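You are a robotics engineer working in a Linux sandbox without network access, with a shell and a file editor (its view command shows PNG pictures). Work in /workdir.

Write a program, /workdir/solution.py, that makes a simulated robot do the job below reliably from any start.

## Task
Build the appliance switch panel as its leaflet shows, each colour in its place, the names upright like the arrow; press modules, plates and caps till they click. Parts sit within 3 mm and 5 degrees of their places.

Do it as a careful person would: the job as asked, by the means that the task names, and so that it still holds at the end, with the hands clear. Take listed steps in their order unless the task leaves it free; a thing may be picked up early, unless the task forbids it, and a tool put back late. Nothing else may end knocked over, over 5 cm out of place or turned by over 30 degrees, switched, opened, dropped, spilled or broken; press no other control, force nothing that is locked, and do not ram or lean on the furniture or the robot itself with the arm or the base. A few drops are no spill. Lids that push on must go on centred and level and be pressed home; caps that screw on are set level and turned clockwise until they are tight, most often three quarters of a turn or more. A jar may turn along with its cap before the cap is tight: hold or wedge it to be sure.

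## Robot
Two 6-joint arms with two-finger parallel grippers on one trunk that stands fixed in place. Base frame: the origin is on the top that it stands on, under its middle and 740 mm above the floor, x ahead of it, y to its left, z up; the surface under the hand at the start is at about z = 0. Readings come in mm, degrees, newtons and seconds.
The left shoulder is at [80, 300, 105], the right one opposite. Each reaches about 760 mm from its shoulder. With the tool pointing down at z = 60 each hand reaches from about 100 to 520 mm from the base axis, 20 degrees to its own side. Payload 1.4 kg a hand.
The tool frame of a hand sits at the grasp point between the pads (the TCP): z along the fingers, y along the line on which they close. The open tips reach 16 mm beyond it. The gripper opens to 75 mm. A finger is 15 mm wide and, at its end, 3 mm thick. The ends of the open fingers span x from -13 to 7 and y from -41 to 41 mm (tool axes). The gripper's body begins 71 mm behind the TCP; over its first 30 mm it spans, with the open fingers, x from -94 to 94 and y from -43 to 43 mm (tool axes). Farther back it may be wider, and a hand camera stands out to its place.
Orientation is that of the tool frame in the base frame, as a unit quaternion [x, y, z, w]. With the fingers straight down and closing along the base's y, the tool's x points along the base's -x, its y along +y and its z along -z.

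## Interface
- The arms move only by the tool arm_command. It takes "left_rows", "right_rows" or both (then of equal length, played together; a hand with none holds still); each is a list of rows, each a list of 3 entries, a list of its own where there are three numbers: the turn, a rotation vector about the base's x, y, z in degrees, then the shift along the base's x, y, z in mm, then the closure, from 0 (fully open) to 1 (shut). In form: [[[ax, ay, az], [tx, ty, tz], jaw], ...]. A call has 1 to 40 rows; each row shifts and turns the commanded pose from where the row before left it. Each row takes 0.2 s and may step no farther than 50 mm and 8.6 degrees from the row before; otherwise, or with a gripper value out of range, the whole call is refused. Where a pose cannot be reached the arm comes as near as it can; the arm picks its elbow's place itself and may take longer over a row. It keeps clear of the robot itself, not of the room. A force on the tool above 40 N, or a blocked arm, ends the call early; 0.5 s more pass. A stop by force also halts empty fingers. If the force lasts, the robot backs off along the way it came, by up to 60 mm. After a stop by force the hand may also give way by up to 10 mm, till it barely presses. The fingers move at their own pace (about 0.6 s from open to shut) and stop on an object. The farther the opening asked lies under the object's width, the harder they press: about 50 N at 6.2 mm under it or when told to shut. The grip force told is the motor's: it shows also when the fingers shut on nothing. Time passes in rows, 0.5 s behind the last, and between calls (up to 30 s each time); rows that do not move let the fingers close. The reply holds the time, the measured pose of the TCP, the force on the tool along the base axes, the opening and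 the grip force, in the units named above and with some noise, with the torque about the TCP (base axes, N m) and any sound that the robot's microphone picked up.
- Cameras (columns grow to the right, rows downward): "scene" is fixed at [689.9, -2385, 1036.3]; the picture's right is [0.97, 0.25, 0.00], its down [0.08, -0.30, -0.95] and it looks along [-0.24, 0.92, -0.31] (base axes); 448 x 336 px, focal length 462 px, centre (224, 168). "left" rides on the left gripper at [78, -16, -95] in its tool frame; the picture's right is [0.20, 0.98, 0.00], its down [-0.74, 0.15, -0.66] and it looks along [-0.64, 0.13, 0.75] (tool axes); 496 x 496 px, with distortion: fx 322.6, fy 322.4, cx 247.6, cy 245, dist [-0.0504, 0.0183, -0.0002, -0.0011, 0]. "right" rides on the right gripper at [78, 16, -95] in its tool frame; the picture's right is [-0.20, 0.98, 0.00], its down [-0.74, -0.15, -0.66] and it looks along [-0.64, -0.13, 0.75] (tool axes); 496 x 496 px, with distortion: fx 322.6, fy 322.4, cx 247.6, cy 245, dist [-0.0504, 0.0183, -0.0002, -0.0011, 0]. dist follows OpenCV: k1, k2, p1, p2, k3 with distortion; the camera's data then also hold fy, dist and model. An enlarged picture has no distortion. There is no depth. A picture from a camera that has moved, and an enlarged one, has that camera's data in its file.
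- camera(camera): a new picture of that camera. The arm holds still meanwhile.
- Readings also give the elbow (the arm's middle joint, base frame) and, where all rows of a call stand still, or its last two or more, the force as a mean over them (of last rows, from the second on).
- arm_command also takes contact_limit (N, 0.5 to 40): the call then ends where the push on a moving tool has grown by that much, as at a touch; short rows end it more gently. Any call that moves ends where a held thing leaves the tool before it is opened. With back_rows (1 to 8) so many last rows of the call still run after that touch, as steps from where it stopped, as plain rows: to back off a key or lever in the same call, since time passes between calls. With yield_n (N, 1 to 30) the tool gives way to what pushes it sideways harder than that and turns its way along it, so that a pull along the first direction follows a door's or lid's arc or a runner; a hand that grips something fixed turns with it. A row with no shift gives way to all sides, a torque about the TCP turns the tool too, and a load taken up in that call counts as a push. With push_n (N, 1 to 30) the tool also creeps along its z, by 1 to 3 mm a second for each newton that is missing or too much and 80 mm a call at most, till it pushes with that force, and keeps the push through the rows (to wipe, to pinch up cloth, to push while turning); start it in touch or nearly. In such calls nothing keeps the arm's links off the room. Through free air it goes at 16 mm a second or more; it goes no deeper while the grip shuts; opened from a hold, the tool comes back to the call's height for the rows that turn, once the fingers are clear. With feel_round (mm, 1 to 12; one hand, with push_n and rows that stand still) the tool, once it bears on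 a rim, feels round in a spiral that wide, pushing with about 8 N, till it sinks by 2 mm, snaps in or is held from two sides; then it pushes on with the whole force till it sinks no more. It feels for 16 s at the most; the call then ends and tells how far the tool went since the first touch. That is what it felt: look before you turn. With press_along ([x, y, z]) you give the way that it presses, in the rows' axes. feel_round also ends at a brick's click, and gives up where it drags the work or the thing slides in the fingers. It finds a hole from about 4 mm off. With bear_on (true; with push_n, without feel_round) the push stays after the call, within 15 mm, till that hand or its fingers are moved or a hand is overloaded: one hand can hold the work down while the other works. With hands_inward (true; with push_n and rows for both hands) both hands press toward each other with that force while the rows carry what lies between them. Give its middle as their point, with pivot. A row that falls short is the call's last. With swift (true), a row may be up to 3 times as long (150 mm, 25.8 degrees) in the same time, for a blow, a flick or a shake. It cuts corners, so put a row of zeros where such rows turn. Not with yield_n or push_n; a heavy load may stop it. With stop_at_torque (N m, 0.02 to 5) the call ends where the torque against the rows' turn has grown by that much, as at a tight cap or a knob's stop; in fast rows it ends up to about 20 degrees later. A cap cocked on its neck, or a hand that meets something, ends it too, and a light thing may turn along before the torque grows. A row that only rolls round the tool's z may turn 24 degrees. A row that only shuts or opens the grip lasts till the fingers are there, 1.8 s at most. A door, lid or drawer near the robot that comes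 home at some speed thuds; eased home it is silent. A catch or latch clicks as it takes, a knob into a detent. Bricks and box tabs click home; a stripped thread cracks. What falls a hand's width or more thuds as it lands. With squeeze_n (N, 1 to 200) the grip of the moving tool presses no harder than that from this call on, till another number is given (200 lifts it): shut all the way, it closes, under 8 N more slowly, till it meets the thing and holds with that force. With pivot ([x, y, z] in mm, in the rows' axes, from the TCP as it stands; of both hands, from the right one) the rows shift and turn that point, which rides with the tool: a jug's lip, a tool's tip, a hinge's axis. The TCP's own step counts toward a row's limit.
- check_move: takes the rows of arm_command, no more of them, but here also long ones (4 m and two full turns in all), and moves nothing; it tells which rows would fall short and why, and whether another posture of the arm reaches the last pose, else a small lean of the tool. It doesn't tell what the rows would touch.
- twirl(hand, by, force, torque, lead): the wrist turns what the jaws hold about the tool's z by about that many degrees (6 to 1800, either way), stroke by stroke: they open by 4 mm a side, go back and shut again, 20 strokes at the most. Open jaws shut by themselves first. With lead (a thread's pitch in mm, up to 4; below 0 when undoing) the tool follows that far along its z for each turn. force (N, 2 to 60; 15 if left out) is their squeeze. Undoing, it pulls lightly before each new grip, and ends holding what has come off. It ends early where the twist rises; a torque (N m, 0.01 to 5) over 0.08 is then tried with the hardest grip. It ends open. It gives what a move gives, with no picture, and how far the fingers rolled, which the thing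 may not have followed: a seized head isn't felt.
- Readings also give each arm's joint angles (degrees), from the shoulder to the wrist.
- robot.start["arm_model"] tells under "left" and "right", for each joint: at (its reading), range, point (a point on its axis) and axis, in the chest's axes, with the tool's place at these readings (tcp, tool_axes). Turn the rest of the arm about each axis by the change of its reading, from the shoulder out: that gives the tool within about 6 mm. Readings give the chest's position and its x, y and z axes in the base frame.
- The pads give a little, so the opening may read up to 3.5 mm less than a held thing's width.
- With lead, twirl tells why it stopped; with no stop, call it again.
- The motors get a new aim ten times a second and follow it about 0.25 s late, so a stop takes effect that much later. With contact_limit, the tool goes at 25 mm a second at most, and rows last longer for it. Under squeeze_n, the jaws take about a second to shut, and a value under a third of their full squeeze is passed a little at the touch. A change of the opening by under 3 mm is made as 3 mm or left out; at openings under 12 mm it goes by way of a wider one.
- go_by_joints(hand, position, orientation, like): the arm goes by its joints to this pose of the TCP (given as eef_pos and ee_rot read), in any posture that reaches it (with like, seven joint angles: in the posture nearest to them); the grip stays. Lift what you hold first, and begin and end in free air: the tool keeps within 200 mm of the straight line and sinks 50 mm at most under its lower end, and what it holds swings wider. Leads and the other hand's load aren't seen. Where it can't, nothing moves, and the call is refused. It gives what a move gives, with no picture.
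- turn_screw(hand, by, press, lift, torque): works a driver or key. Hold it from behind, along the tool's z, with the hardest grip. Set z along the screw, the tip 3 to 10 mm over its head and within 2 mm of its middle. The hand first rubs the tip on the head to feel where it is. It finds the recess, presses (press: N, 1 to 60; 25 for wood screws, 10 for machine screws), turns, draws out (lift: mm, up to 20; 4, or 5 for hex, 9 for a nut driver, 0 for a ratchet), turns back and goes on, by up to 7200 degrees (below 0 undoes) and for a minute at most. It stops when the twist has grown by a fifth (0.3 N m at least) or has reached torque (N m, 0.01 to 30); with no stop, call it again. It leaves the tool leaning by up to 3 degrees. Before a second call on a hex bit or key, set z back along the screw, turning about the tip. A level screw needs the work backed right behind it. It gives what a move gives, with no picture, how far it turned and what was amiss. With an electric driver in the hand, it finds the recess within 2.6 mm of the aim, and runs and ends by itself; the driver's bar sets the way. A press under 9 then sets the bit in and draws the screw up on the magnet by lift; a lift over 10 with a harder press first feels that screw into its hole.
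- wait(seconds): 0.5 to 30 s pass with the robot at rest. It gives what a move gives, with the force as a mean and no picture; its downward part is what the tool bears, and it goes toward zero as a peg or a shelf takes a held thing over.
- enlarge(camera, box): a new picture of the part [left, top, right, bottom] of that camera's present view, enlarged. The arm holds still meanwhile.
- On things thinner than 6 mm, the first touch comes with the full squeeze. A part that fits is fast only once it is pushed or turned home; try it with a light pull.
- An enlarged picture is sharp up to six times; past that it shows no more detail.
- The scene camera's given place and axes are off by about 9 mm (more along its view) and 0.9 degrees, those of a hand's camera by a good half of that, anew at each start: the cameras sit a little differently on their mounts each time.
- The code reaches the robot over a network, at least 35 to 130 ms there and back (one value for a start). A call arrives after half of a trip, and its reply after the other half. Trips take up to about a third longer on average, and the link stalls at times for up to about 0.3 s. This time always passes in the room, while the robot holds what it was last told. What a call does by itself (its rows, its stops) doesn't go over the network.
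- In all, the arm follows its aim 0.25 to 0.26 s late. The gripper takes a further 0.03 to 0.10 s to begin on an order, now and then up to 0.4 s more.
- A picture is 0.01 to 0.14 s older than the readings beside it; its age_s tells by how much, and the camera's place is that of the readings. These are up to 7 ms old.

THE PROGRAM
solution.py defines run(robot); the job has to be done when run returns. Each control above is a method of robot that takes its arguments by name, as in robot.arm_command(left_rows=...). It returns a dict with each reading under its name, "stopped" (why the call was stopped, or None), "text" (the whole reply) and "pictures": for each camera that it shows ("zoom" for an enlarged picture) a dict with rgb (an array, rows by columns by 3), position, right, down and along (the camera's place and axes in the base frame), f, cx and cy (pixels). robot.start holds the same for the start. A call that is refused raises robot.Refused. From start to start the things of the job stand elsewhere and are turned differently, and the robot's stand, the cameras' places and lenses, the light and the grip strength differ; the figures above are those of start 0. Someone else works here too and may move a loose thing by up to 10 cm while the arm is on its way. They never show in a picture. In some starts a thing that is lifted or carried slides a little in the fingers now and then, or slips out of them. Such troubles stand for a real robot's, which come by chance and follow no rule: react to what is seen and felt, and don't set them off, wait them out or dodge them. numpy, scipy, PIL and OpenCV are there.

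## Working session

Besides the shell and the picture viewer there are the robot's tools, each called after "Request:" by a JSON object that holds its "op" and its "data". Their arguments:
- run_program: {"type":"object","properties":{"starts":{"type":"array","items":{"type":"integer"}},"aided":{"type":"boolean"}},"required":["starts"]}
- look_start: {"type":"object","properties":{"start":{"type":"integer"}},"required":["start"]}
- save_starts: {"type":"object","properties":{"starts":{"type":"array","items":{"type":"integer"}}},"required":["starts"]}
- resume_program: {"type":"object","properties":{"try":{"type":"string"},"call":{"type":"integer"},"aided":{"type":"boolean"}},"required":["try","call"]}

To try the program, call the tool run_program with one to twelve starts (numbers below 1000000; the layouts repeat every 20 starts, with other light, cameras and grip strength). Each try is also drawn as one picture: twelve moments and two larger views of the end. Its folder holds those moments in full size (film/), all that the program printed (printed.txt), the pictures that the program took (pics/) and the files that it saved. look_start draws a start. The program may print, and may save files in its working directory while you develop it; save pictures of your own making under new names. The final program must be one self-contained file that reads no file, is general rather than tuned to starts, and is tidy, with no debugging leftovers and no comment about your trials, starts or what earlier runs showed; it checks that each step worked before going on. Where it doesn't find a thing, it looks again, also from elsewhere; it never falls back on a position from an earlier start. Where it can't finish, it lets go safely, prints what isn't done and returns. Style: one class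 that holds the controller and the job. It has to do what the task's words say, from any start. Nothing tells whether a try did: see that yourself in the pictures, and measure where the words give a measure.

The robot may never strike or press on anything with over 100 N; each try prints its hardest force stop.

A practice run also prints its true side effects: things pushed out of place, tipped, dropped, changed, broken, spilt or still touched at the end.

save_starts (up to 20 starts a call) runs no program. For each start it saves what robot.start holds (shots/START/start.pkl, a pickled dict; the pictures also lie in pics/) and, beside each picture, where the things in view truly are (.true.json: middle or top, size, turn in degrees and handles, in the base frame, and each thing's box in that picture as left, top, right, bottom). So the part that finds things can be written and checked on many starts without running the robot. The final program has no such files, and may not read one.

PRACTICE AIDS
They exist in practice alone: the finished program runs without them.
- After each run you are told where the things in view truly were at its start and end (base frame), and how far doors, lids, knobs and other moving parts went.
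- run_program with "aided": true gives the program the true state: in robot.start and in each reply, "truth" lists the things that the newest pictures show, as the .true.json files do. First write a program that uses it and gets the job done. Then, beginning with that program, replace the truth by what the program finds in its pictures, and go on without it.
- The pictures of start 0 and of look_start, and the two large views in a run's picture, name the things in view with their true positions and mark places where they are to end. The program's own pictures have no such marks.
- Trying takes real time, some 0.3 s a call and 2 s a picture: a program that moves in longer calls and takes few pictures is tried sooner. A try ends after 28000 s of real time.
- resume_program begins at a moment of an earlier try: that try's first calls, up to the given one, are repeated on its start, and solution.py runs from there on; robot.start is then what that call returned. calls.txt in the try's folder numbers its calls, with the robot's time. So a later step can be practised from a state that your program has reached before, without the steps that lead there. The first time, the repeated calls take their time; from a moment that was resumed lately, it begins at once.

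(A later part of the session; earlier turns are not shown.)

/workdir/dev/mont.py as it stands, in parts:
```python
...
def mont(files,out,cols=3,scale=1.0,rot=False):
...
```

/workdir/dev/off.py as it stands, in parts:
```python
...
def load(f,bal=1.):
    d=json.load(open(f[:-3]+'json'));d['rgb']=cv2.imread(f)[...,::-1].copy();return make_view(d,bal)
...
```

Request:
{"op": "run_program", "data": {"starts": [400,401,402,403,404,405,406,407,408,409,410,411]}}

```text
start 400: the program ran to its end; ended at 1209 s after 1098 calls; force stops 0; side effects: none; picture: runs/032_start400/film.png
truly, at the start (base frame, mm): grid frame middle [219.0, -14.0, 24.0], turned -45.0 degrees; grid frame middle [158.0, -75.0, 24.0], turned -45.0 degrees; front plate middle [622.0, -417.0, 26.0], turned -45.0 degrees; front plate middle [561.0, -478.0, 26.0], turned -45.0 degrees; red switch module middle [495.0, -537.0, 31.0], turned -45.0 degrees; yellow switch module middle [410.0, -453.0, 31.0], turned -45.0 degrees; green switch module middle [537.0, -580.0, 31.0], turned -45.0 degrees; fuse holder middle [99.0, -141.0, 31.0], turned -45.0 degrees; blue switch module middle [453.0, -495.0, 31.0], turned -45.0 degrees; tiled switch panel middle [357.0, -279.0, 42.0], turned -45.0 degrees; switch panel leaflet middle [536.0, -90.0, 133.0], turned -48.0 degrees; switch kit board middle [357.0, -279.0, 13.0], turned -45.0 degrees
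truly, at the end (base frame, mm): grid frame middle [329.0, -308.0, 70.0], turned -45.0 degrees; grid frame middle [385.0, -251.0, 70.0], turned -45.0 degrees; front plate middle [386.0, -251.0, 79.0], turned -45.0 degrees; front plate middle [329.0, -308.0, 79.0], turned -46.0 degrees; red switch module middle [356.0, -222.0, 70.0], turned -45.0 degrees; fuse holder middle [319.0, -298.0, 70.0], turned -45.0 degrees; fuse cap middle [359.0, -337.0, 97.0], turned -41.0 degrees; yellow switch module middle [376.0, -241.0, 70.0], turned -44.0 degrees; fuse holder middle [358.0, -338.0, 70.0], turned -45.0 degrees; fuse cap middle [339.0, -317.0, 97.0], turned -41.0 degrees; green switch module middle [395.0, -261.0, 70.0], turned -46.0 degrees; fuse holder middle [299.0, -278.0, 70.0], turned -45.0 degrees; fuse cap middle [319.0, -298.0, 97.0], turned -42.0 degrees; blue switch module middle [415.0, -281.0, 70.0], turned -45.0 degrees; fuse holder middle [339.0, -318.0, 70.0], turned -45.0 degrees; fuse cap middle [299.0, -278.0, 97.0], turned -36.0 degrees
The panel is built.

start 401: the program ran to its end; ended at 1195 s after 1111 calls; force stops 0; side effects: none; picture: runs/032_start401/film.png
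truly, at the start (base frame, mm): grid frame middle [219.0, -14.0, 24.0], turned -45.0 degrees; grid frame middle [158.0, -75.0, 24.0], turned -45.0 degrees; front plate middle [622.0, -417.0, 26.0], turned -45.0 degrees; front plate middle [561.0, -478.0, 26.0], turned -45.0 degrees; red switch module middle [495.0, -537.0, 31.0], turned -45.0 degrees; fuse holder middle [184.0, -226.0, 31.0], turned -45.0 degrees; fuse cap middle [457.0, -410.0, 20.0], turned -45.0 degrees; yellow switch module middle [410.0, -453.0, 31.0], turned -45.0 degrees; fuse holder middle [141.0, -184.0, 31.0], turned -45.0 degrees; fuse cap middle [487.0, -380.0, 20.0], turned -45.0 degrees; green switch module middle [537.0, -580.0, 31.0], turned -45.0 degrees; fuse holder middle [99.0, -141.0, 31.0], turned -45.0 degrees; fuse cap middle [518.0, -349.0, 20.0], turned -45.0 degrees; blue switch module middle [453.0, -495.0, 31.0], turned -45.0 degrees; fuse holder middle [57.0, -99.0, 31.0], turned -45.0 degrees; fuse cap middle [548.0, -319.0, 20.0], turned -45.0 degrees
truly, at the end (base frame, mm): grid frame middle [385.0, -251.0, 70.0], turned -45.0 degrees; grid frame middle [329.0, -307.0, 70.0], turned -45.0 degrees; front plate middle [386.0, -251.0, 79.0], turned -46.0 degrees; front plate middle [329.0, -308.0, 79.0], turned -45.0 degrees; red switch module middle [356.0, -221.0, 70.0], turned -45.0 degrees; fuse holder middle [299.0, -278.0, 70.0], turned -45.0 degrees; fuse cap middle [339.0, -317.0, 97.0], turned -38.0 degrees; yellow switch module middle [376.0, -241.0, 70.0], turned -45.0 degrees; fuse holder middle [359.0, -337.0, 70.0], turned -46.0 degrees; fuse cap middle [359.0, -337.0, 97.0], turned -40.0 degrees; green switch module middle [395.0, -261.0, 70.0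], turned -46.0 degrees; fuse holder middle [319.0, -298.0, 70.0], turned -44.0 degrees; fuse cap middle [319.0, -298.0, 97.0], turned -36.0 degrees; blue switch module middle [415.0, -281.0, 71.0], turned -46.0 degrees; fuse holder middle [339.0, -318.0, 70.0], turned -45.0 degrees; fuse cap middle [299.0, -278.0, 97.0], turned -51.0 degrees
The panel is built.

start 402: the program ran to its end; ended at 1489 s after 1397 calls; force stops 1, the hardest at 44 N; side effects: none; picture: runs/032_start402/film.png
truly, at the start (base frame, mm): grid frame middle [219.0, -14.0, 24.0], turned -45.0 degrees; grid frame middle [158.0, -75.0, 24.0], turned -45.0 degrees; front plate middle [622.0, -417.0, 26.0], turned -45.0 degrees; front plate middle [561.0, -478.0, 26.0], turned -45.0 degrees; red switch module middle [495.0, -537.0, 31.0], turned -45.0 degrees; fuse holder middle [184.0, -226.0, 31.0], turned -45.0 degrees; yellow switch module middle [410.0, -453.0, 31.0], turned -45.0 degrees; fuse holder middle [141.0, -184.0, 31.0], turned -45.0 degrees; green switch module middle [537.0, -580.0, 31.0], turned -45.0 degrees; fuse holder middle [99.0, -141.0, 31.0], turned -45.0 degrees; blue switch module middle [453.0, -495.0, 31.0], turned -45.0 degrees; fuse holder middle [57.0, -99.0, 31.0], turned -45.0 degrees; switch panel leaflet middle [523.0, -68.0, 133.0], turned -46.0 degrees; tiled switch panel middle [357.0, -279.0, 42.0], turned -45.0 degrees; switch kit board middle [357.0, -279.0, 13.0], turned -45.0 degrees
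truly, at the end (base frame, mm): grid frame middle [329.0, -308.0, 70.0], turned -45.0 degrees; grid frame middle [385.0, -251.0, 70.0], turned -45.0 degrees; front plate middle [329.0, -308.0, 79.0], turned -45.0 degrees; front plate middle [386.0, -251.0, 79.0], turned -45.0 degrees; red switch module middle [356.0, -222.0, 70.0], turned -46.0 degrees; fuse holder middle [319.0, -298.0, 70.0], turned -45.0 degrees; fuse cap middle [359.0, -337.0, 97.0], turned -36.0 degrees; yellow switch module middle [375.0, -241.0, 70.0], turned -44.0 degrees; fuse holder middle [359.0, -337.0, 70.0], turned -45.0 degrees; fuse cap middle [299.0, -278.0, 97.0], turned -47.0 degrees; green switch module middle [395.0, -261.0, 71.0], turned -46.0 degrees; fuse holder middle [299.0, -278.0, 70.0], turned -45.0 degrees; fuse cap middle [319.0, -298.0, 97.0], turned -49.0 degrees; blue switch module middle [415.0, -281.0, 70.0], turned -45.0 degrees; fuse holder middle [339.0, -318.0, 70.0], turned -45.0 degrees; fuse cap middle [339.0, -317.0, 97.0], turned 103.0 degrees
The panel is built.

start 403: the program ran to its end; ended at 1266 s after 1088 calls; force stops 0; side effects: none; picture: runs/032_start403/film.png
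truly, at the start (base frame, mm): grid frame middle [219.0, -14.0, 24.0], turned -45.0 degrees; front plate middle [622.0, -417.0, 26.0], turned -45.0 degrees; front plate middle [561.0, -478.0, 26.0], turned -45.0 degrees; red switch module middle [495.0, -537.0, 31.0], turned -45.0 degrees; yellow switch module middle [410.0, -453.0, 31.0], turned -45.0 degrees; fuse holder middle [141.0, -184.0, 31.0], turned -45.0 degrees; green switch module middle [537.0, -580.0, 31.0], turned -45.0 degrees; fuse holder middle [99.0, -141.0, 31.0], turned -45.0 degrees; blue switch module middle [453.0, -495.0, 31.0], turned -45.0 degrees; switch panel leaflet middle [500.0, -54.0, 133.0], turned -45.0 degrees; tiled switch panel middle [357.0, -279.0, 42.0], turned -45.0 degrees; switch kit board middle [357.0, -279.0, 13.0], turned -45.0 degrees
truly, at the end (base frame, mm): grid frame middle [329.0, -308.0, 70.0], turned -45.0 degrees; grid frame middle [385.0, -251.0, 70.0], turned -45.0 degrees; front plate middle [329.0, -308.0, 79.0], turned -46.0 degrees; front plate middle [386.0, -251.0, 79.0], turned -45.0 degrees; red switch module middle [356.0, -221.0, 70.0], turned -45.0 degrees; fuse holder middle [299.0, -278.0, 70.0], turned -45.0 degrees; fuse cap middle [339.0, -317.0, 97.0], turned -37.0 degrees; yellow switch module middle [376.0, -241.0, 71.0], turned -46.0 degrees; fuse holder middle [339.0, -318.0, 70.0], turned -45.0 degrees; fuse cap middle [359.0, -337.0, 97.0], turned -42.0 degrees; green switch module middle [395.0, -261.0, 70.0], turned -46.0 degrees; fuse holder middle [319.0, -298.0, 70.0], turned -45.0 degrees; fuse cap middle [319.0, -298.0, 97.0], turned -42.0 degrees; blue switch module middle [415.0, -281.0, 70.0], turned -45.0 degrees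; fuse holder middle [359.0, -337.0, 70.0], turned -45.0 degrees; fuse cap middle [299.0, -278.0, 97.0], turned -41.0 degrees
The panel is built.

start 404: the program ran to its end; ended at 1251 s after 1133 calls; force stops 0; side effects: none; picture: runs/032_start404/film.png
truly, at the start (base frame, mm): grid frame middle [219.0, -14.0, 24.0], turned -45.0 degrees; grid frame middle [158.0, -75.0, 24.0], turned -45.0 degrees; front plate middle [622.0, -417.0, 26.0], turned -45.0 degrees; front plate middle [561.0, -478.0, 26.0], turned -45.0 degrees; red switch module middle [495.0, -537.0, 31.0], turned -45.0 degrees; fuse holder middle [141.0, -184.0, 31.0], turned -45.0 degrees; green switch module middle [537.0, -580.0, 31.0], turned -45.0 degrees; fuse holder middle [99.0, -141.0, 31.0], turned -45.0 degrees; blue switch module middle [453.0, -495.0, 31.0], turned -45.0 degrees; fuse holder middle [57.0, -99.0, 31.0], turned -45.0 degrees; switch panel leaflet middle [460.0, -35.0, 133.0], turned -43.0 degrees; tiled switch panel middle [357.0, -279.0, 42.0], turned -45.0 degrees; switch kit board middle [357.0, -279.0, 13.0], turned -45.0 degrees
truly, at the end (base frame, mm): grid frame middle [329.0, -308.0, 70.0], turned -45.0 degrees; grid frame middle [385.0, -251.0, 70.0], turned -45.0 degrees; front plate middle [386.0, -251.0, 79.0], turned -46.0 degrees; front plate middle [329.0, -307.0, 79.0], turned -46.0 degrees; red switch module middle [356.0, -221.0, 70.0], turned -46.0 degrees; fuse holder middle [319.0, -298.0, 70.0], turned -45.0 degrees; fuse cap middle [359.0, -337.0, 97.0], turned -41.0 degrees; yellow switch module middle [376.0, -241.0, 70.0], turned -45.0 degrees; fuse holder middle [358.0, -338.0, 70.0], turned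 -45.0 degrees; fuse cap middle [339.0, -317.0, 97.0], turned -43.0 degrees; green switch module middle [395.0, -261.0, 70.0], turned -46.0 degrees; fuse holder middle [299.0, -278.0, 70.0], turned -45.0 degrees; fuse cap middle [299.0, -278.0, 97.0], turned -43.0 degrees; blue switch module middle [415.0, -281.0, 71.0], turned -45.0 degrees; fuse holder middle [339.0, -318.0, 70.0], turned -45.0 degrees; fuse cap middle [319.0, -297.0, 97.0], turned -39.0 degrees
The panel is built.

start 405: the program ran to its end; ended at 1300 s after 1102 calls; force stops 0; side effects: none; picture: runs/032_start405/film.png
truly, at the start (base frame, mm): grid frame middle [219.0, -14.0, 24.0], turned -45.0 degrees; grid frame middle [158.0, -75.0, 24.0], turned -45.0 degrees; front plate middle [622.0, -417.0, 26.0], turned -45.0 degrees; front plate middle [561.0, -478.0, 26.0], turned -45.0 degrees; red switch module middle [495.0, -537.0, 31.0], turned -45.0 degrees; fuse holder middle [184.0, -226.0, 31.0], turned -45.0 degrees; fuse cap middle [457.0, -410.0, 20.0], turned -45.0 degrees; yellow switch module middle [410.0, -453.0, 31.0], turned -45.0 degrees; fuse cap middle [487.0, -380.0, 20.0], turned -45.0 degrees; green switch module middle [537.0, -580.0, 31.0], turned -45.0 degrees; blue switch module middle [453.0, -495.0, 31.0], turned -45.0 degrees; tiled switch panel middle [357.0, -279.0, 42.0], turned -45.0 degrees; switch panel leaflet middle [527.0, -85.0, 133.0], turned -45.0 degrees; switch kit board middle [357.0, -279.0, 13.0], turned -45.0 degrees
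truly, at the end (base frame, mm): grid frame middle [385.0, -251.0, 70.0], turned -45.0 degrees; grid frame middle [329.0, -308.0, 70.0], turned -45.0 degrees; front plate middle [329.0, -307.0, 79.0], turned -46.0 degrees; front plate middle [386.0, -251.0, 79.0], turned -45.0 degrees; red switch module middle [356.0, -221.0, 70.0], turned -45.0 degrees; fuse holder middle [339.0, -318.0, 70.0], turned -45.0 degrees; fuse cap middle [359.0, -337.0, 97.0], turned -40.0 degrees; yellow switch module middle [376.0, -241.0, 70.0], turned -44.0 degrees; fuse holder middle [358.0, -338.0, 70.0], turned -45.0 degrees; fuse cap middle [339.0, -317.0, 97.0], turned -42.0 degrees; green switch module middle [395.0, -261.0, 70.0], turned -45.0 degrees; fuse holder middle [299.0, -278.0, 70.0], turned -45.0 degrees; fuse cap middle [319.0, -298.0, 97.0], turned -39.0 degrees; blue switch module middle [415.0, -281.0, 70.0], turned -45.0 degrees; fuse holder middle [319.0, -298.0, 70.0], turned -44.0 degrees; fuse cap middle [299.0, -278.0, 97.0], turned -35.0 degrees
The panel is built.

start 406: the program ran to its end; ended at 1461 s after 1369 calls; force stops 0; side effects: none; picture: runs/032_start406/film.png
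truly, at the start (base frame, mm): grid frame middle [219.0, -14.0, 24.0], turned -45.0 degrees; grid frame middle [158.0, -75.0, 24.0], turned -45.0 degrees; front plate middle [622.0, -417.0, 26.0], turned -45.0 degrees; front plate middle [561.0, -478.0, 26.0], turned -45.0 degrees; red switch module middle [495.0, -537.0, 31.0], turned -45.0 degrees; fuse holder middle [184.0, -226.0, 31.0], turned -45.0 degrees; fuse cap middle [457.0, -410.0, 20.0], turned -45.0 degrees; yellow switch module middle [410.0, -453.0, 31.0], turned -45.0 degrees; fuse holder middle [141.0, -184.0, 31.0], turned -45.0 degrees; fuse cap middle [487.0, -380.0, 20.0], turned -45.0 degrees; green switch module middle [537.0, -580.0, 31.0], turned -45.0 degrees; fuse holder middle [99.0, -141.0, 31.0], turned -45.0 degrees; fuse cap middle [518.0, -349.0, 20.0], turned -45.0 degrees; blue switch module middle [453.0, -495.0, 31.0], turned -45.0 degrees; fuse holder middle [57.0, -99.0, 31.0], turned -45.0 degrees; fuse cap middle [548.0, -319.0, 20.0], turned -45.0 degrees
truly, at the end (base frame, mm): grid frame middle [386.0, -251.0, 70.0], turned -45.0 degrees; grid frame middle [329.0, -308.0, 70.0], turned -45.0 degrees; front plate middle [329.0, -307.0, 79.0], turned -45.0 degrees; front plate middle [386.0, -251.0, 79.0], turned -45.0 degrees; red switch module middle [356.0, -222.0, 70.0], turned -45.0 degrees; fuse holder middle [319.0, -298.0, 70.0], turned -45.0 degrees; fuse cap middle [359.0, -337.0, 97.0], turned -38.0 degrees; yellow switch module middle [376.0, -241.0, 70.0], turned -46.0 degrees; fuse holder middle [339.0, -318.0, 70.0], turned -45.0 degrees; fuse cap middle [320.0, -298.0, 97.0], turned -43.0 degrees; green switch module middle [396.0, -261.0, 70.0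], turned -46.0 degrees; fuse holder middle [300.0, -278.0, 70.0], turned -44.0 degrees; fuse cap middle [339.0, -317.0, 97.0], turned -44.0 degrees; blue switch module middle [415.0, -281.0, 70.0], turned -44.0 degrees; fuse holder middle [359.0, -337.0, 70.0], turned -45.0 degrees; fuse cap middle [300.0, -278.0, 97.0], turned -36.0 degrees
The panel is built.

start 407: the program ran to its end; ended at 1379 s after 1280 calls; force stops 0; side effects: none; picture: runs/032_start407/film.png
truly, at the start (base frame, mm): grid frame middle [219.0, -14.0, 24.0], turned -45.0 degrees; grid frame middle [158.0, -75.0, 24.0], turned -45.0 degrees; front plate middle [622.0, -417.0, 26.0], turned -45.0 degrees; front plate middle [561.0, -478.0, 26.0], turned -45.0 degrees; red switch module middle [495.0, -537.0, 31.0], turned -45.0 degrees; fuse holder middle [184.0, -226.0, 31.0], turned -45.0 degrees; yellow switch module middle [410.0, -453.0, 31.0], turned -45.0 degrees; fuse holder middle [141.0, -184.0, 31.0], turned -45.0 degrees; green switch module middle [537.0, -580.0, 31.0], turned -45.0 degrees; fuse holder middle [99.0, -141.0, 31.0], turned -45.0 degrees; blue switch module middle [453.0, -495.0, 31.0], turned -45.0 degrees; fuse holder middle [57.0, -99.0, 31.0], turned -45.0 degrees; fuse cap middle [548.0, -319.0, 20.0], turned -45.0 degrees; tiled switch panel middle [357.0, -279.0, 42.0], turned -45.0 degrees; switch kit board middle [357.0, -279.0, 13.0], turned -45.0 degrees; switch panel leaflet middle [560.0, -94.0, 133.0], turned -45.0 degrees
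truly, at the end (base frame, mm): grid frame middle [329.0, -308.0, 70.0], turned -45.0 degrees; grid frame middle [386.0, -251.0, 70.0], turned -45.0 degrees; front plate middle [329.0, -308.0, 79.0], turned -45.0 degrees; front plate middle [386.0, -251.0, 79.0], turned -45.0 degrees; red switch module middle [356.0, -221.0, 70.0], turned -45.0 degrees; fuse holder middle [299.0, -278.0, 70.0], turned -45.0 degrees; fuse cap middle [359.0, -337.0, 97.0], turned -41.0 degrees; yellow switch module middle [375.0, -241.0, 70.0], turned -45.0 degrees; fuse holder middle [359.0, -337.0, 70.0], turned -45.0 degrees; fuse cap middle [339.0, -317.0, 97.0], turned -40.0 degrees; green switch module middle [396.0, -261.0, 70.0], turned -45.0 degrees; fuse holder middle [319.0, -298.0, 70.0], turned -44.0 degrees; fuse cap middle [319.0, -298.0, 97.0], turned -40.0 degrees; blue switch module middle [415.0, -281.0, 71.0], turned -45.0 degrees; fuse holder middle [339.0, -318.0, 70.0], turned -44.0 degrees; fuse cap middle [299.0, -278.0, 97.0], turned -59.0 degrees
The panel is built.

start 408: the program ran to its end; ended at 1326 s after 1182 calls; force stops 0; side effects: none; picture: runs/032_start408/film.png
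truly, at the start (base frame, mm): grid frame middle [219.0, -14.0, 24.0], turned -45.0 degrees; grid frame middle [158.0, -75.0, 24.0], turned -45.0 degrees; front plate middle [622.0, -417.0, 26.0], turned -45.0 degrees; front plate middle [561.0, -478.0, 26.0], turned -45.0 degrees; red switch module middle [495.0, -537.0, 31.0], turned -45.0 degrees; fuse cap middle [457.0, -410.0, 20.0], turned -45.0 degrees; yellow switch module middle [410.0, -453.0, 31.0], turned -45.0 degrees; fuse cap middle [487.0, -380.0, 20.0], turned -45.0 degrees; green switch module middle [537.0, -580.0, 31.0], turned -45.0 degrees; blue switch module middle [453.0, -495.0, 31.0], turned -45.0 degrees; switch panel leaflet middle [464.0, -29.0, 133.0], turned -47.0 degrees; tiled switch panel middle [357.0, -279.0, 42.0], turned -45.0 degrees; switch kit board middle [357.0, -279.0, 13.0], turned -45.0 degrees
truly, at the end (base frame, mm): grid frame middle [385.0, -251.0, 70.0], turned -45.0 degrees; grid frame middle [329.0, -308.0, 70.0], turned -45.0 degrees; front plate middle [329.0, -307.0, 79.0], turned -45.0 degrees; front plate middle [386.0, -251.0, 79.0], turned -45.0 degrees; red switch module middle [356.0, -222.0, 70.0], turned -45.0 degrees; fuse holder middle [299.0, -278.0, 70.0], turned -45.0 degrees; fuse cap middle [359.0, -337.0, 97.0], turned -40.0 degrees; yellow switch module middle [375.0, -241.0, 70.0], turned -44.0 degrees; fuse holder middle [358.0, -338.0, 70.0], turned -45.0 degrees; fuse cap middle [339.0, -317.0, 97.0], turned -40.0 degrees; green switch module middle [395.0, -261.0, 70.0], turned -45.0 degrees; fuse holder middle [319.0, -298.0, 70.0], turned -45.0 degrees; fuse cap middle [319.0, -298.0, 97.0], turned -38.0 degrees; blue switch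 module middle [416.0, -280.0, 71.0], turned -44.0 degrees; fuse holder middle [339.0, -318.0, 70.0], turned -44.0 degrees; fuse cap middle [299.0, -278.0, 97.0], turned -35.0 degrees
The panel is built.

start 409: the program ran to its end; ended at 1213 s after 1073 calls; force stops 0; side effects: none; picture: runs/032_start409/film.png
truly, at the start (base frame, mm): grid frame middle [219.0, -14.0, 24.0], turned -45.0 degrees; grid frame middle [158.0, -75.0, 24.0], turned -45.0 degrees; front plate middle [622.0, -417.0, 26.0], turned -45.0 degrees; front plate middle [561.0, -478.0, 26.0], turned -45.0 degrees; red switch module middle [495.0, -537.0, 31.0], turned -45.0 degrees; fuse holder middle [184.0, -226.0, 31.0], turned -45.0 degrees; yellow switch module middle [410.0, -453.0, 31.0], turned -45.0 degrees; fuse holder middle [141.0, -184.0, 31.0], turned -45.0 degrees; green switch module middle [537.0, -580.0, 31.0], turned -45.0 degrees; fuse holder middle [99.0, -141.0, 31.0], turned -45.0 degrees; blue switch module middle [453.0, -495.0, 31.0], turned -45.0 degrees; fuse holder middle [57.0, -99.0, 31.0], turned -45.0 degrees; switch panel leaflet middle [481.0, -27.0, 133.0], turned -48.0 degrees; tiled switch panel middle [357.0, -279.0, 42.0], turned -45.0 degrees; switch kit board middle [357.0, -279.0, 13.0], turned -45.0 degrees
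truly, at the end (base frame, mm): grid frame middle [385.0, -251.0, 70.0], turned -45.0 degrees; grid frame middle [329.0, -308.0, 70.0], turned -45.0 degrees; front plate middle [329.0, -307.0, 79.0], turned -46.0 degrees; front plate middle [386.0, -251.0, 79.0], turned -45.0 degrees; red switch module middle [356.0, -221.0, 70.0], turned -46.0 degrees; fuse holder middle [319.0, -298.0, 70.0], turned -45.0 degrees; fuse cap middle [339.0, -317.0, 97.0], turned -40.0 degrees; yellow switch module middle [376.0, -241.0, 70.0], turned -45.0 degrees; fuse holder middle [358.0, -338.0, 70.0], turned -45.0 degrees; fuse cap middle [319.0, -298.0, 97.0], turned -48.0 degrees; green switch module middle [395.0, -261.0, 71.0], turned -45.0 degrees; fuse holder middle [300.0, -278.0, 70.0], turned -45.0 degrees; fuse cap middle [359.0, -337.0, 97.0], turned -39.0 degrees; blue switch module middle [415.0, -281.0, 71.0], turned -45.0 degrees; fuse holder middle [339.0, -318.0, 70.0], turned -45.0 degrees; fuse cap middle [299.0, -278.0, 97.0], turned -38.0 degrees
The panel is built.

start 410: the program ran to its end; ended at 1218 s after 1094 calls; force stops 0; side effects: none; picture: runs/032_start410/film.png
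truly, at the start (base frame, mm): grid frame middle [219.0, -14.0, 24.0], turned -45.0 degrees; grid frame middle [158.0, -75.0, 24.0], turned -45.0 degrees; front plate middle [622.0, -417.0, 26.0], turned -45.0 degrees; front plate middle [561.0, -478.0, 26.0], turned -45.0 degrees; red switch module middle [495.0, -537.0, 31.0], turned -45.0 degrees; fuse holder middle [184.0, -226.0, 31.0], turned -45.0 degrees; yellow switch module middle [410.0, -453.0, 31.0], turned -45.0 degrees; green switch module middle [537.0, -580.0, 31.0], turned -45.0 degrees; blue switch module middle [453.0, -495.0, 31.0], turned -45.0 degrees; tiled switch panel middle [357.0, -279.0, 42.0], turned -45.0 degrees; switch kit board middle [357.0, -279.0, 13.0], turned -45.0 degrees; switch panel leaflet middle [559.0, -112.0, 133.0], turned -43.0 degrees
truly, at the end (base frame, mm): grid frame middle [386.0, -251.0, 70.0], turned -45.0 degrees; grid frame middle [329.0, -308.0, 70.0], turned -45.0 degrees; front plate middle [386.0, -251.0, 79.0], turned -46.0 degrees; front plate middle [329.0, -307.0, 79.0], turned -46.0 degrees; red switch module middle [356.0, -221.0, 71.0], turned -46.0 degrees; fuse holder middle [339.0, -318.0, 70.0], turned -45.0 degrees; fuse cap middle [339.0, -317.0, 97.0], turned -42.0 degrees; yellow switch module middle [376.0, -241.0, 70.0], turned -45.0 degrees; fuse holder middle [358.0, -337.0, 70.0], turned -45.0 degrees; fuse cap middle [359.0, -337.0, 97.0], turned -42.0 degrees; green switch module middle [395.0, -261.0, 70.0], turned -45.0 degrees; fuse holder middle [299.0, -278.0, 70.0], turned -45.0 degrees; fuse cap middle [319.0, -297.0, 97.0], turned -41.0 degrees; blue switch module middle [415.0, -281.0, 71.0], turned -45.0 degrees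; fuse holder middle [319.0, -298.0, 70.0], turned -45.0 degrees; fuse cap middle [299.0, -278.0, 97.0], turned -34.0 degrees
The panel is built.

start 411: the program ran to its end; ended at 1235 s after 1088 calls; force stops 0; side effects: none; picture: runs/032_start411/film.png
truly, at the start (base frame, mm): grid frame middle [219.0, -14.0, 24.0], turned -45.0 degrees; grid frame middle [158.0, -75.0, 24.0], turned -45.0 degrees; front plate middle [622.0, -417.0, 26.0], turned -45.0 degrees; front plate middle [561.0, -478.0, 26.0], turned -45.0 degrees; red switch module middle [495.0, -537.0, 31.0], turned -45.0 degrees; fuse holder middle [184.0, -226.0, 31.0], turned -45.0 degrees; yellow switch module middle [410.0, -453.0, 31.0], turned -45.0 degrees; green switch module middle [537.0, -580.0, 31.0], turned -45.0 degrees; blue switch module middle [453.0, -495.0, 31.0], turned -45.0 degrees; tiled switch panel middle [357.0, -279.0, 42.0], turned -45.0 degrees; switch kit board middle [357.0, -279.0, 13.0], turned -45.0 degrees; switch panel leaflet middle [559.0, -108.0, 133.0], turned -48.0 degrees
truly, at the end (base frame, mm): grid frame middle [385.0, -251.0, 70.0], turned -45.0 degrees; grid frame middle [329.0, -308.0, 70.0], turned -45.0 degrees; front plate middle [386.0, -251.0, 79.0], turned -45.0 degrees; front plate middle [329.0, -307.0, 79.0], turned -45.0 degrees; red switch module middle [356.0, -222.0, 70.0], turned -45.0 degrees; fuse holder middle [319.0, -298.0, 70.0], turned -45.0 degrees; fuse cap middle [319.0, -298.0, 97.0], turned -40.0 degrees; yellow switch module middle [376.0, -241.0, 70.0], turned -44.0 degrees; fuse holder middle [358.0, -338.0, 70.0], turned -45.0 degrees; fuse cap middle [339.0, -317.0, 97.0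], turned -39.0 degrees; green switch module middle [395.0, -261.0, 70.0], turned -45.0 degrees; fuse holder middle [339.0, -318.0, 70.0], turned -45.0 degrees; fuse cap middle [359.0, -337.0, 97.0], turned -39.0 degrees; blue switch module middle [415.0, -281.0, 70.0], turned -46.0 degrees; fuse holder middle [299.0, -278.0, 70.0], turned -44.0 degrees; fuse cap middle [299.0, -278.0, 97.0], turned -30.0 degrees
The panel is built.
```

```bash
cd /workdir/runs; ls 032_start402 032_start402/film; ls 032_start402/pics | wc -l; head -12 032_start402/calls.txt | cut -c1-220; grep -c . 032_start402/calls.txt; grep -iE "snap|pop|thud|stop|left the" 032_start402/calls.txt | head -40 | cut -c1-200
```

```text
032_start402:
calls.txt
film
film.png
pics
printed.txt
solution.py

032_start402/film:
00_0s.png
01_51s.png
02_93s.png
03_159s.png
04_248s.png
05_345s.png
06_529s.png
07_689s.png
08_849s.png
09_1043s.png
10_1219s.png
11_1489s.png
1236
1 3.0 s arm_command
2 8.0 s arm_command
3 8.8 s go_by_joints
4 8.8 s camera
5 10.8 s check_move
6 12.2 s arm_command
7 13.0 s go_by_joints
8 13.1 s camera
9 16.3 s arm_command
10 17.1 s go_by_joints
11 17.1 s camera
12 17.6 s enlarge
1397
```

View /workdir/runs/032_start402/film.png

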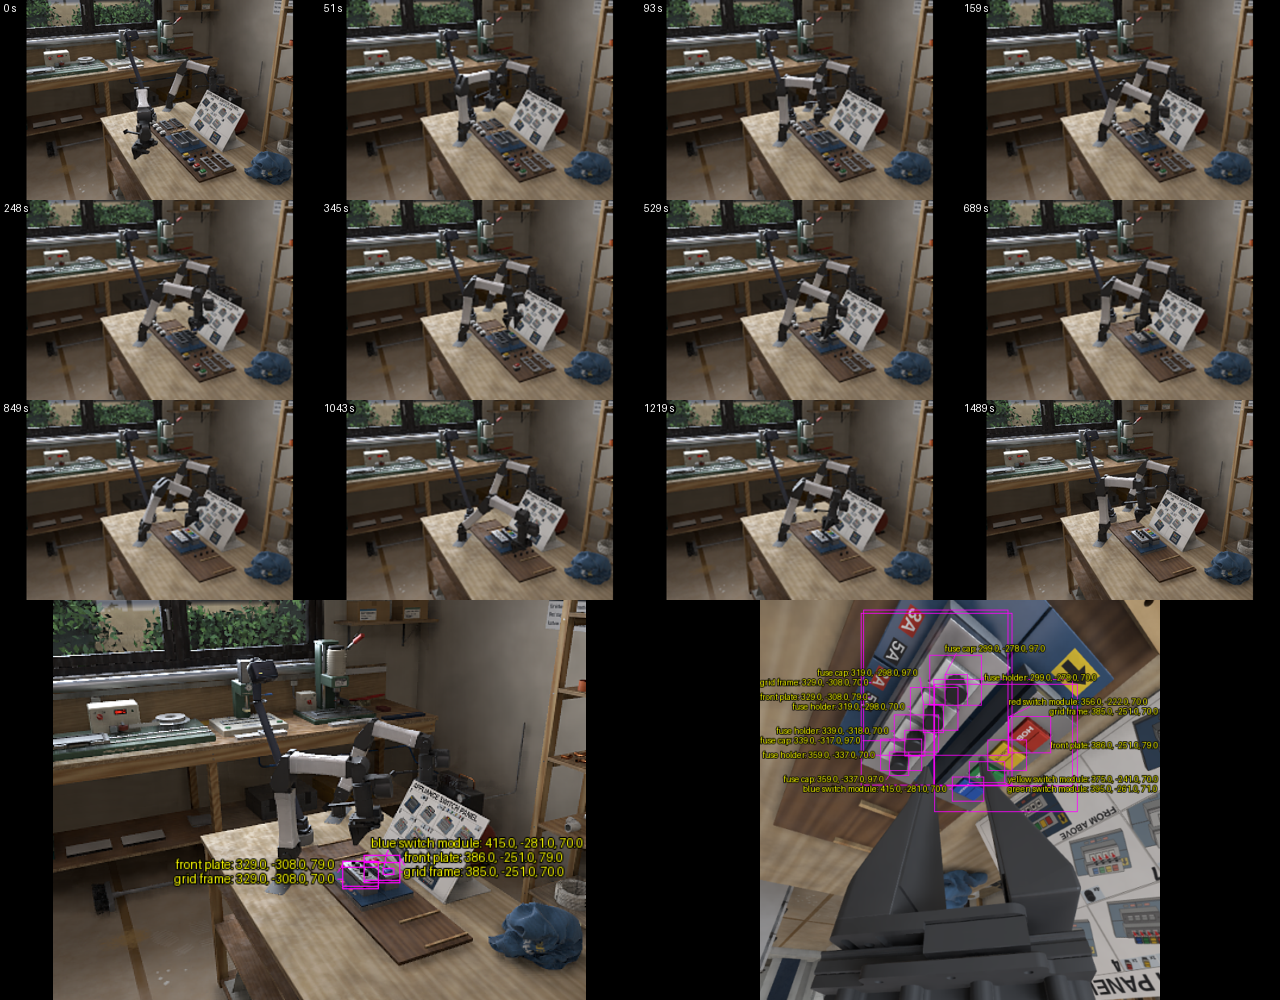

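```bash
cd /workdir/runs; for s in 400 401 402 403 404 405 406 407 408 409 410 411; do echo $s $(awk '$4=="camera"||$4=="enlarge"{n++} $4=="wait"{printf "wait@%s(pic%d,%ss) ",$1,n,$2}' 032_start$s/calls.txt); done; ls 032_start402/pics | head -8; cat ../dev/mont.py; python3 - <<'EOF'
import glob,json,numpy as np
K=np.array([[.7071,-.7071],[.7071,.7071]])
for s in (402,406,407,408):
    out=[];last=None
    for f in sorted(glob.glob(f'/workdir/runs/032_start{s}/pics/*_right.json'),key=lambda f:int(f.split('/')[-1].split('_')[0])):
        d=json.load(open(f));p=np.array(d['position'])+150*np.array(d['along']);q=K@(p[:2]-(357,-279))
        if last is None or np.linalg.norm(q-last)>60: out.append(f"{f.split('/')[-1].split('_')[0]}:({q[0]:.0f},{q[1]:.0f})");last=q
    print(s,' '.join(out))
EOF
```

```text
400
401
402
403
404
405
406 wait@64(pic34,81.5s)
407 wait@78(pic38,100.6s)
408
409
410
411
000_left.json
000_left.png
000_right.json
000_right.png
000_scene.json
000_scene.png
005_right.json
005_right.png
import sys,glob,numpy as np,cv2
def mont(files,out,cols=3,scale=1.0,rot=False):
    ims=[]
    for f in files:
        a=cv2.imread(f) if isinstance(f,str) else f
        if rot: a=a[::-1,::-1].copy()
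        if scale!=1: a=cv2.resize(a,None,fx=scale,fy=scale,interpolation=cv2.INTER_AREA if scale<1 else cv2.INTER_CUBIC)
        if isinstance(f,str): cv2.putText(a,f.split('/')[-1][:-4],(3,12),0,0.4,(0,255,255),1)
        ims.append(a)
    h=max(a.shape[0] for a in ims);w=max(a.shape[1] for a in ims)
    rows=(len(ims)+cols-1)//cols; o=np.zeros((rows*h,cols*w,3),np.uint8)
    for i,a in enumerate(ims): o[i//cols*h:i//cols*h+a.shape[0],i%cols*w:i%cols*w+a.shape[1]]=a
    cv2.imwrite(out,o)
if __name__=='__main__':
    run=glob.glob(f'/workdir/runs/{int(sys.argv[1]):03d}_*')[0]
    fs=[glob.glob(f'{run}/pics/{int(n):03d}_*.png')[0] for n in sys.argv[2].split(',')]
    mont(fs,'/tmp/m.png',int(sys.argv[3]) if len(sys.argv)>3 else 3,float(sys.argv[4]) if len(sys.argv)>4 else 1,len(sys.argv)>5)
402 000:(143,-359) 005:(-26,-55) 013:(2,9) 019:(176,-49) 036:(186,25) 048:(-231,33) 058:(-231,-48) 069:(-20,-24) 075:(264,-64) 080:(-306,-10) 086:(-18,-23) 115:(-262,-5) 135:(17,37) 157:(-265,81) 181:(18,-40) 206:(231,-88) 228:(57,38) 274:(346,-86) 295:(29,39) 328:(173,-86) 347:(4,35) 388:(292,-86) 411:(-25,37) 453:(-211,-68) 471:(46,-16) 512:(-328,-70) 531:(17,-17) 561:(-142,-88) 577:(1,-43) 613:(-269,-69) 628:(-39,-21) 664:(298,4) 688:(18,39) 723:(294,87) 748:(16,-43) 787:(-148,113) 805:(54,-20) 834:(-153,77) 854:(25,-22) 891:(-152,4) 910:(-2,-24) 940:(-151,41) 957:(-26,-22) 987:(183,-13) 1007:(61,-31) 1045:(162,130) 1067:(18,-18) 1220:(161,-87) 1241:(-18,-21) 1245:(129,-87) 1270:(32,-31) 1324:(179,77) 1351:(4,-34) 1387:(178,31) 1413:(-26,-34)
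406 000:(143,-359) 005:(-29,-52) 013:(-1,6) 019:(170,-48) 036:(189,30) 043:(-225,33) 053:(-227,-43) 063:(-255,79) 083:(-23,-29) 088:(-262,46) 110:(20,32) 139:(-259,-3) 162:(15,-45) 195:(235,-85) 211:(60,37) 248:(352,-84) 268:(34,35) 304:(175,-86) 325:(8,38) 364:(290,-85) 384:(-22,34) 417:(-320,-66) 432:(46,-21) 476:(-195,-90) 490:(31,-42) 527:(-138,-90) 547:(4,-44) 585:(-263,-67) 604:(-37,-21) 640:(297,1) 666:(19,36) 698:(278,85) 720:(16,-45) 902:(151,-203) 922:(-23,-25) 926:(100,-199) 931:(179,-216) 950:(18,-42) 979:(-150,111) 998:(56,-25) 1031:(-145,74) 1052:(28,-26) 1083:(-147,3) 1100:(-1,-25) 1126:(-147,38) 1143:(-28,-26) 1189:(182,-17) 1212:(58,-34) 1247:(182,71) 1273:(29,-34) 1307:(181,28) 1327:(4,-35) 1358:(169,126) 1383:(-37,-20)
407 000:(58,-313) 005:(-26,-51) 013:(1,9) 019:(171,-45) 033:(190,33) 040:(-221,19) 050:(-218,-49) 060:(-21,-29) 065:(258,-60) 071:(-250,-10) 100:(-25,-28) 104:(-259,-7) 130:(19,33) 158:(-251,77) 175:(18,-42) 197:(233,-79) 219:(60,39) 256:(349,-81) 291:(35,37) 328:(177,-81) 349:(9,41) 384:(294,-79) 414:(-22,33) 465:(-185,-94) 481:(55,-48) 514:(-308,-74) 532:(20,-20) 574:(-254,-75) 590:(-9,-22) 623:(-138,-90) 642:(-24,-43) 674:(302,7) 718:(26,36) 747:(305,90) 774:(20,-44) 816:(-139,107) 838:(57,-21) 873:(-143,71) 892:(29,-23) 924:(-142,-1) 943:(-2,-26) 971:(-144,35) 992:(-25,-25) 1026:(180,-10) 1051:(60,-29) 1085:(182,32) 1110:(30,-33) 1144:(178,83) 1165:(-0,-24) 1200:(172,129) 1255:(-27,-32) 1259:(118,71) 1264:(171,127) 1294:(-27,-25)
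408 000:(142,-359) 005:(-21,-55) 013:(4,4) 020:(197,-50) 034:(204,29) 042:(-247,55) 052:(-250,-47) 062:(-279,87) 088:(19,36) 117:(-279,2) 134:(17,-45) 158:(244,-94) 176:(61,37) 213:(358,-95) 230:(30,41) 271:(183,-93) 290:(4,38) 335:(303,-94) 366:(-28,39) 404:(-208,-85) 421:(63,-44) 460:(-352,-68) 478:(17,-20) 514:(-276,-86) 529:(5,-44) 568:(-143,-86) 584:(-24,-44) 614:(307,-1) 648:(15,40) 675:(303,85) 686:(-6,-13) 690:(241,52) 695:(302,82) 709:(-6,-12) 713:(241,56) 718:(302,86) 736:(14,-41) 772:(-159,116) 792:(57,-25) 828:(-161,80) 847:(27,-25) 878:(-158,8) 895:(-2,-24) 934:(-160,45) 953:(-30,-25) 983:(188,-20) 1006:(64,-33) 1037:(186,27) 1063:(33,-34) 1094:(187,70) 1132:(5,-34) 1163:(173,128) 1192:(-39,-19)
```

```bash
cd /workdir/runs; ls 032_start402/pics | grep png | awk -F_ '$1>=1060 && $1<=1225' | sort -n | tr '\n' ' '; cd ../dev; python3 - <<'EOF'
from mont import mont
import glob
z=[f for f in sorted(glob.glob('/workdir/runs/032_start402/pics/1[012]*_zoom.png')) if 1060<=int(f.split('/')[-1][:4])<=1222]
print(len(z));mont(z[:16],'/tmp/m.png',4,0.65,True)
EOF
```

```text
1061_right.png 1062_zoom.png 1067_right.png 1068_zoom.png 1069_zoom.png 1071_right.png 1072_zoom.png 1073_zoom.png 1074_right.png 1076_right.png 1078_right.png 1079_right.png 1080_zoom.png 1084_right.png 1095_right.png 1096_zoom.png 1097_zoom.png 1098_zoom.png 1099_right.png 1102_right.png 1105_right.png 1109_right.png 1112_right.png 1115_right.png 1118_right.png 1119_right.png 1122_right.png 1125_right.png 1128_right.png 1131_right.png 1134_right.png 1137_right.png 1140_right.png 1143_right.png 1146_right.png 1149_right.png 1152_right.png 1155_right.png 1158_right.png 1161_right.png 1164_right.png 1167_right.png 1170_right.png 1173_right.png 1176_right.png 1179_right.png 1182_right.png 1185_right.png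 1188_right.png 1191_right.png 1194_right.png 1197_right.png 1200_right.png 1204_right.png 1207_right.png 1210_right.png 1213_right.png 1214_zoom.png 1220_right.png 1222_right.png 1224_right.png Traceback (most recent call last):
  File "<stdin>", line 3, in <module>
ValueError: invalid literal for int() with base 10: '100_'
```

View /tmp/m.png

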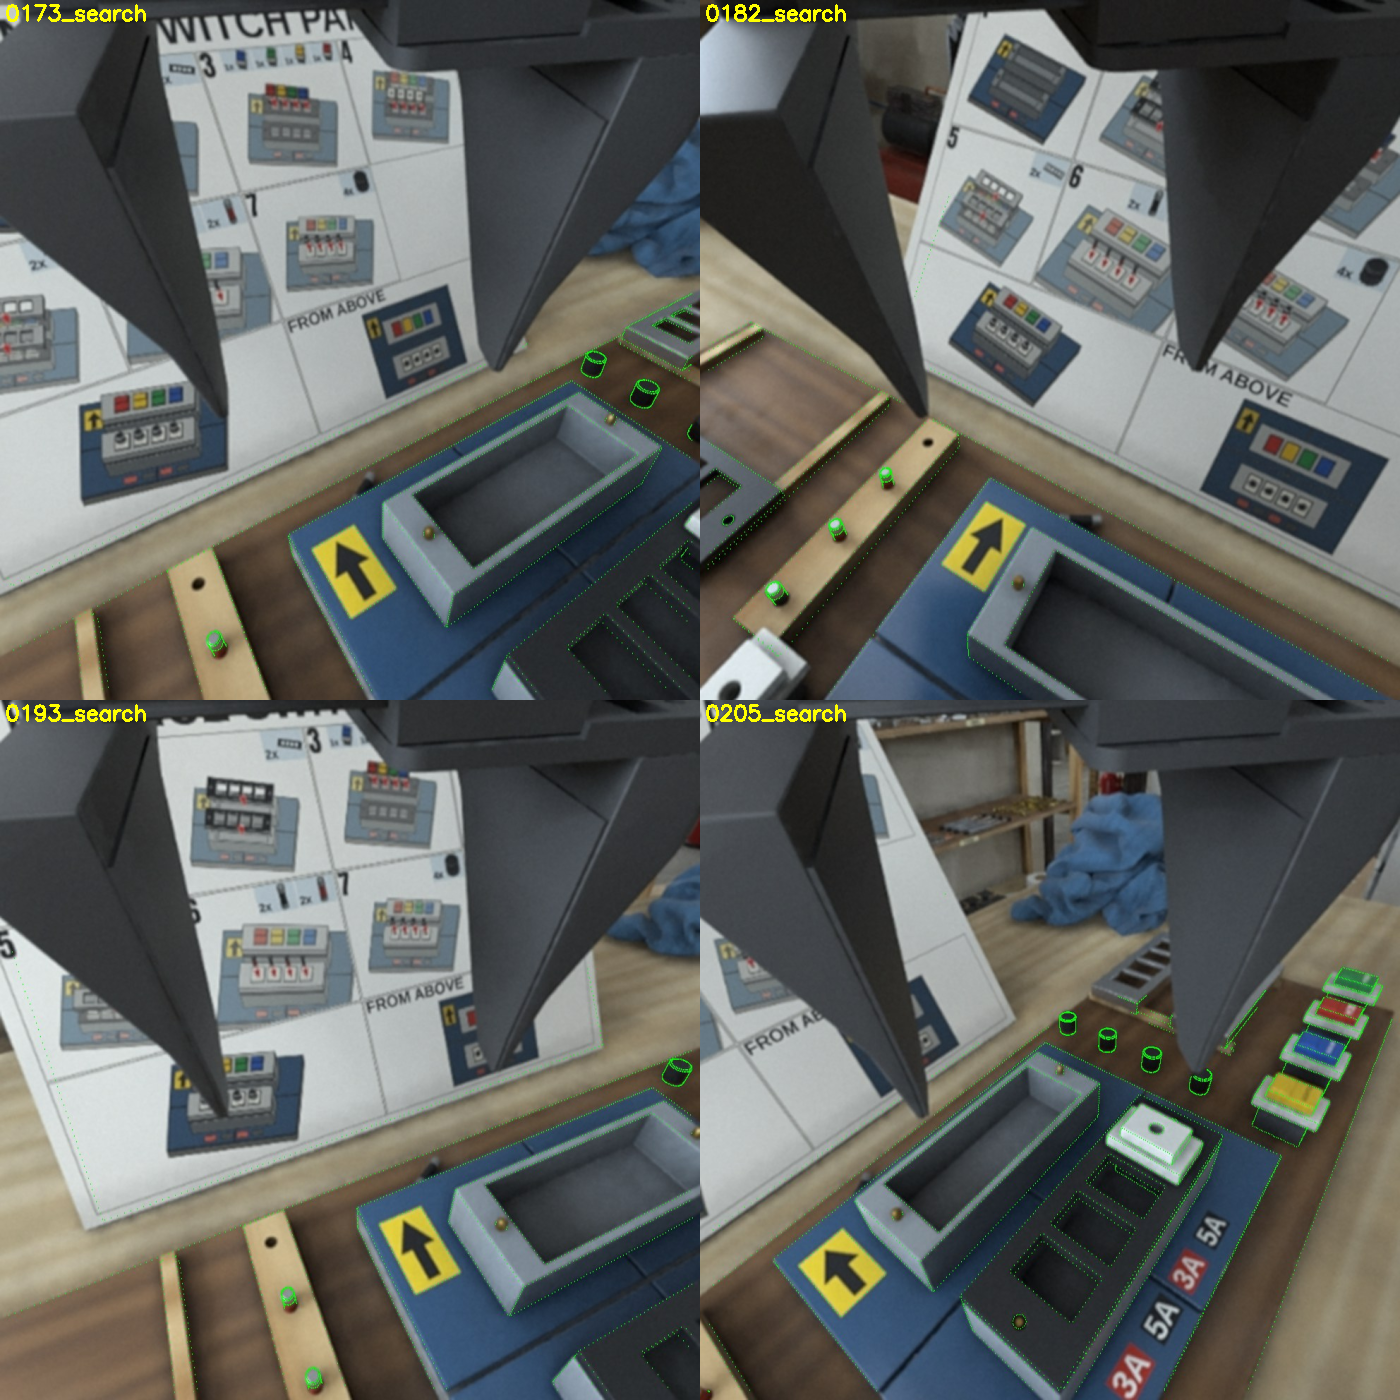

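```bash
cd /workdir/dev; python3 - <<'EOF'
from mont import mont
import glob
g=lambda n:glob.glob(f'/workdir/runs/032_start402/pics/{n:03d}_*.png')[0]
mont([g(n) for n in (1062,1068,1072,1080,1079,1084,1095,1096,1097,1098,1118,1214)],'/tmp/m.png',4,0.7,True)
EOF
```

```text
(no output)
```

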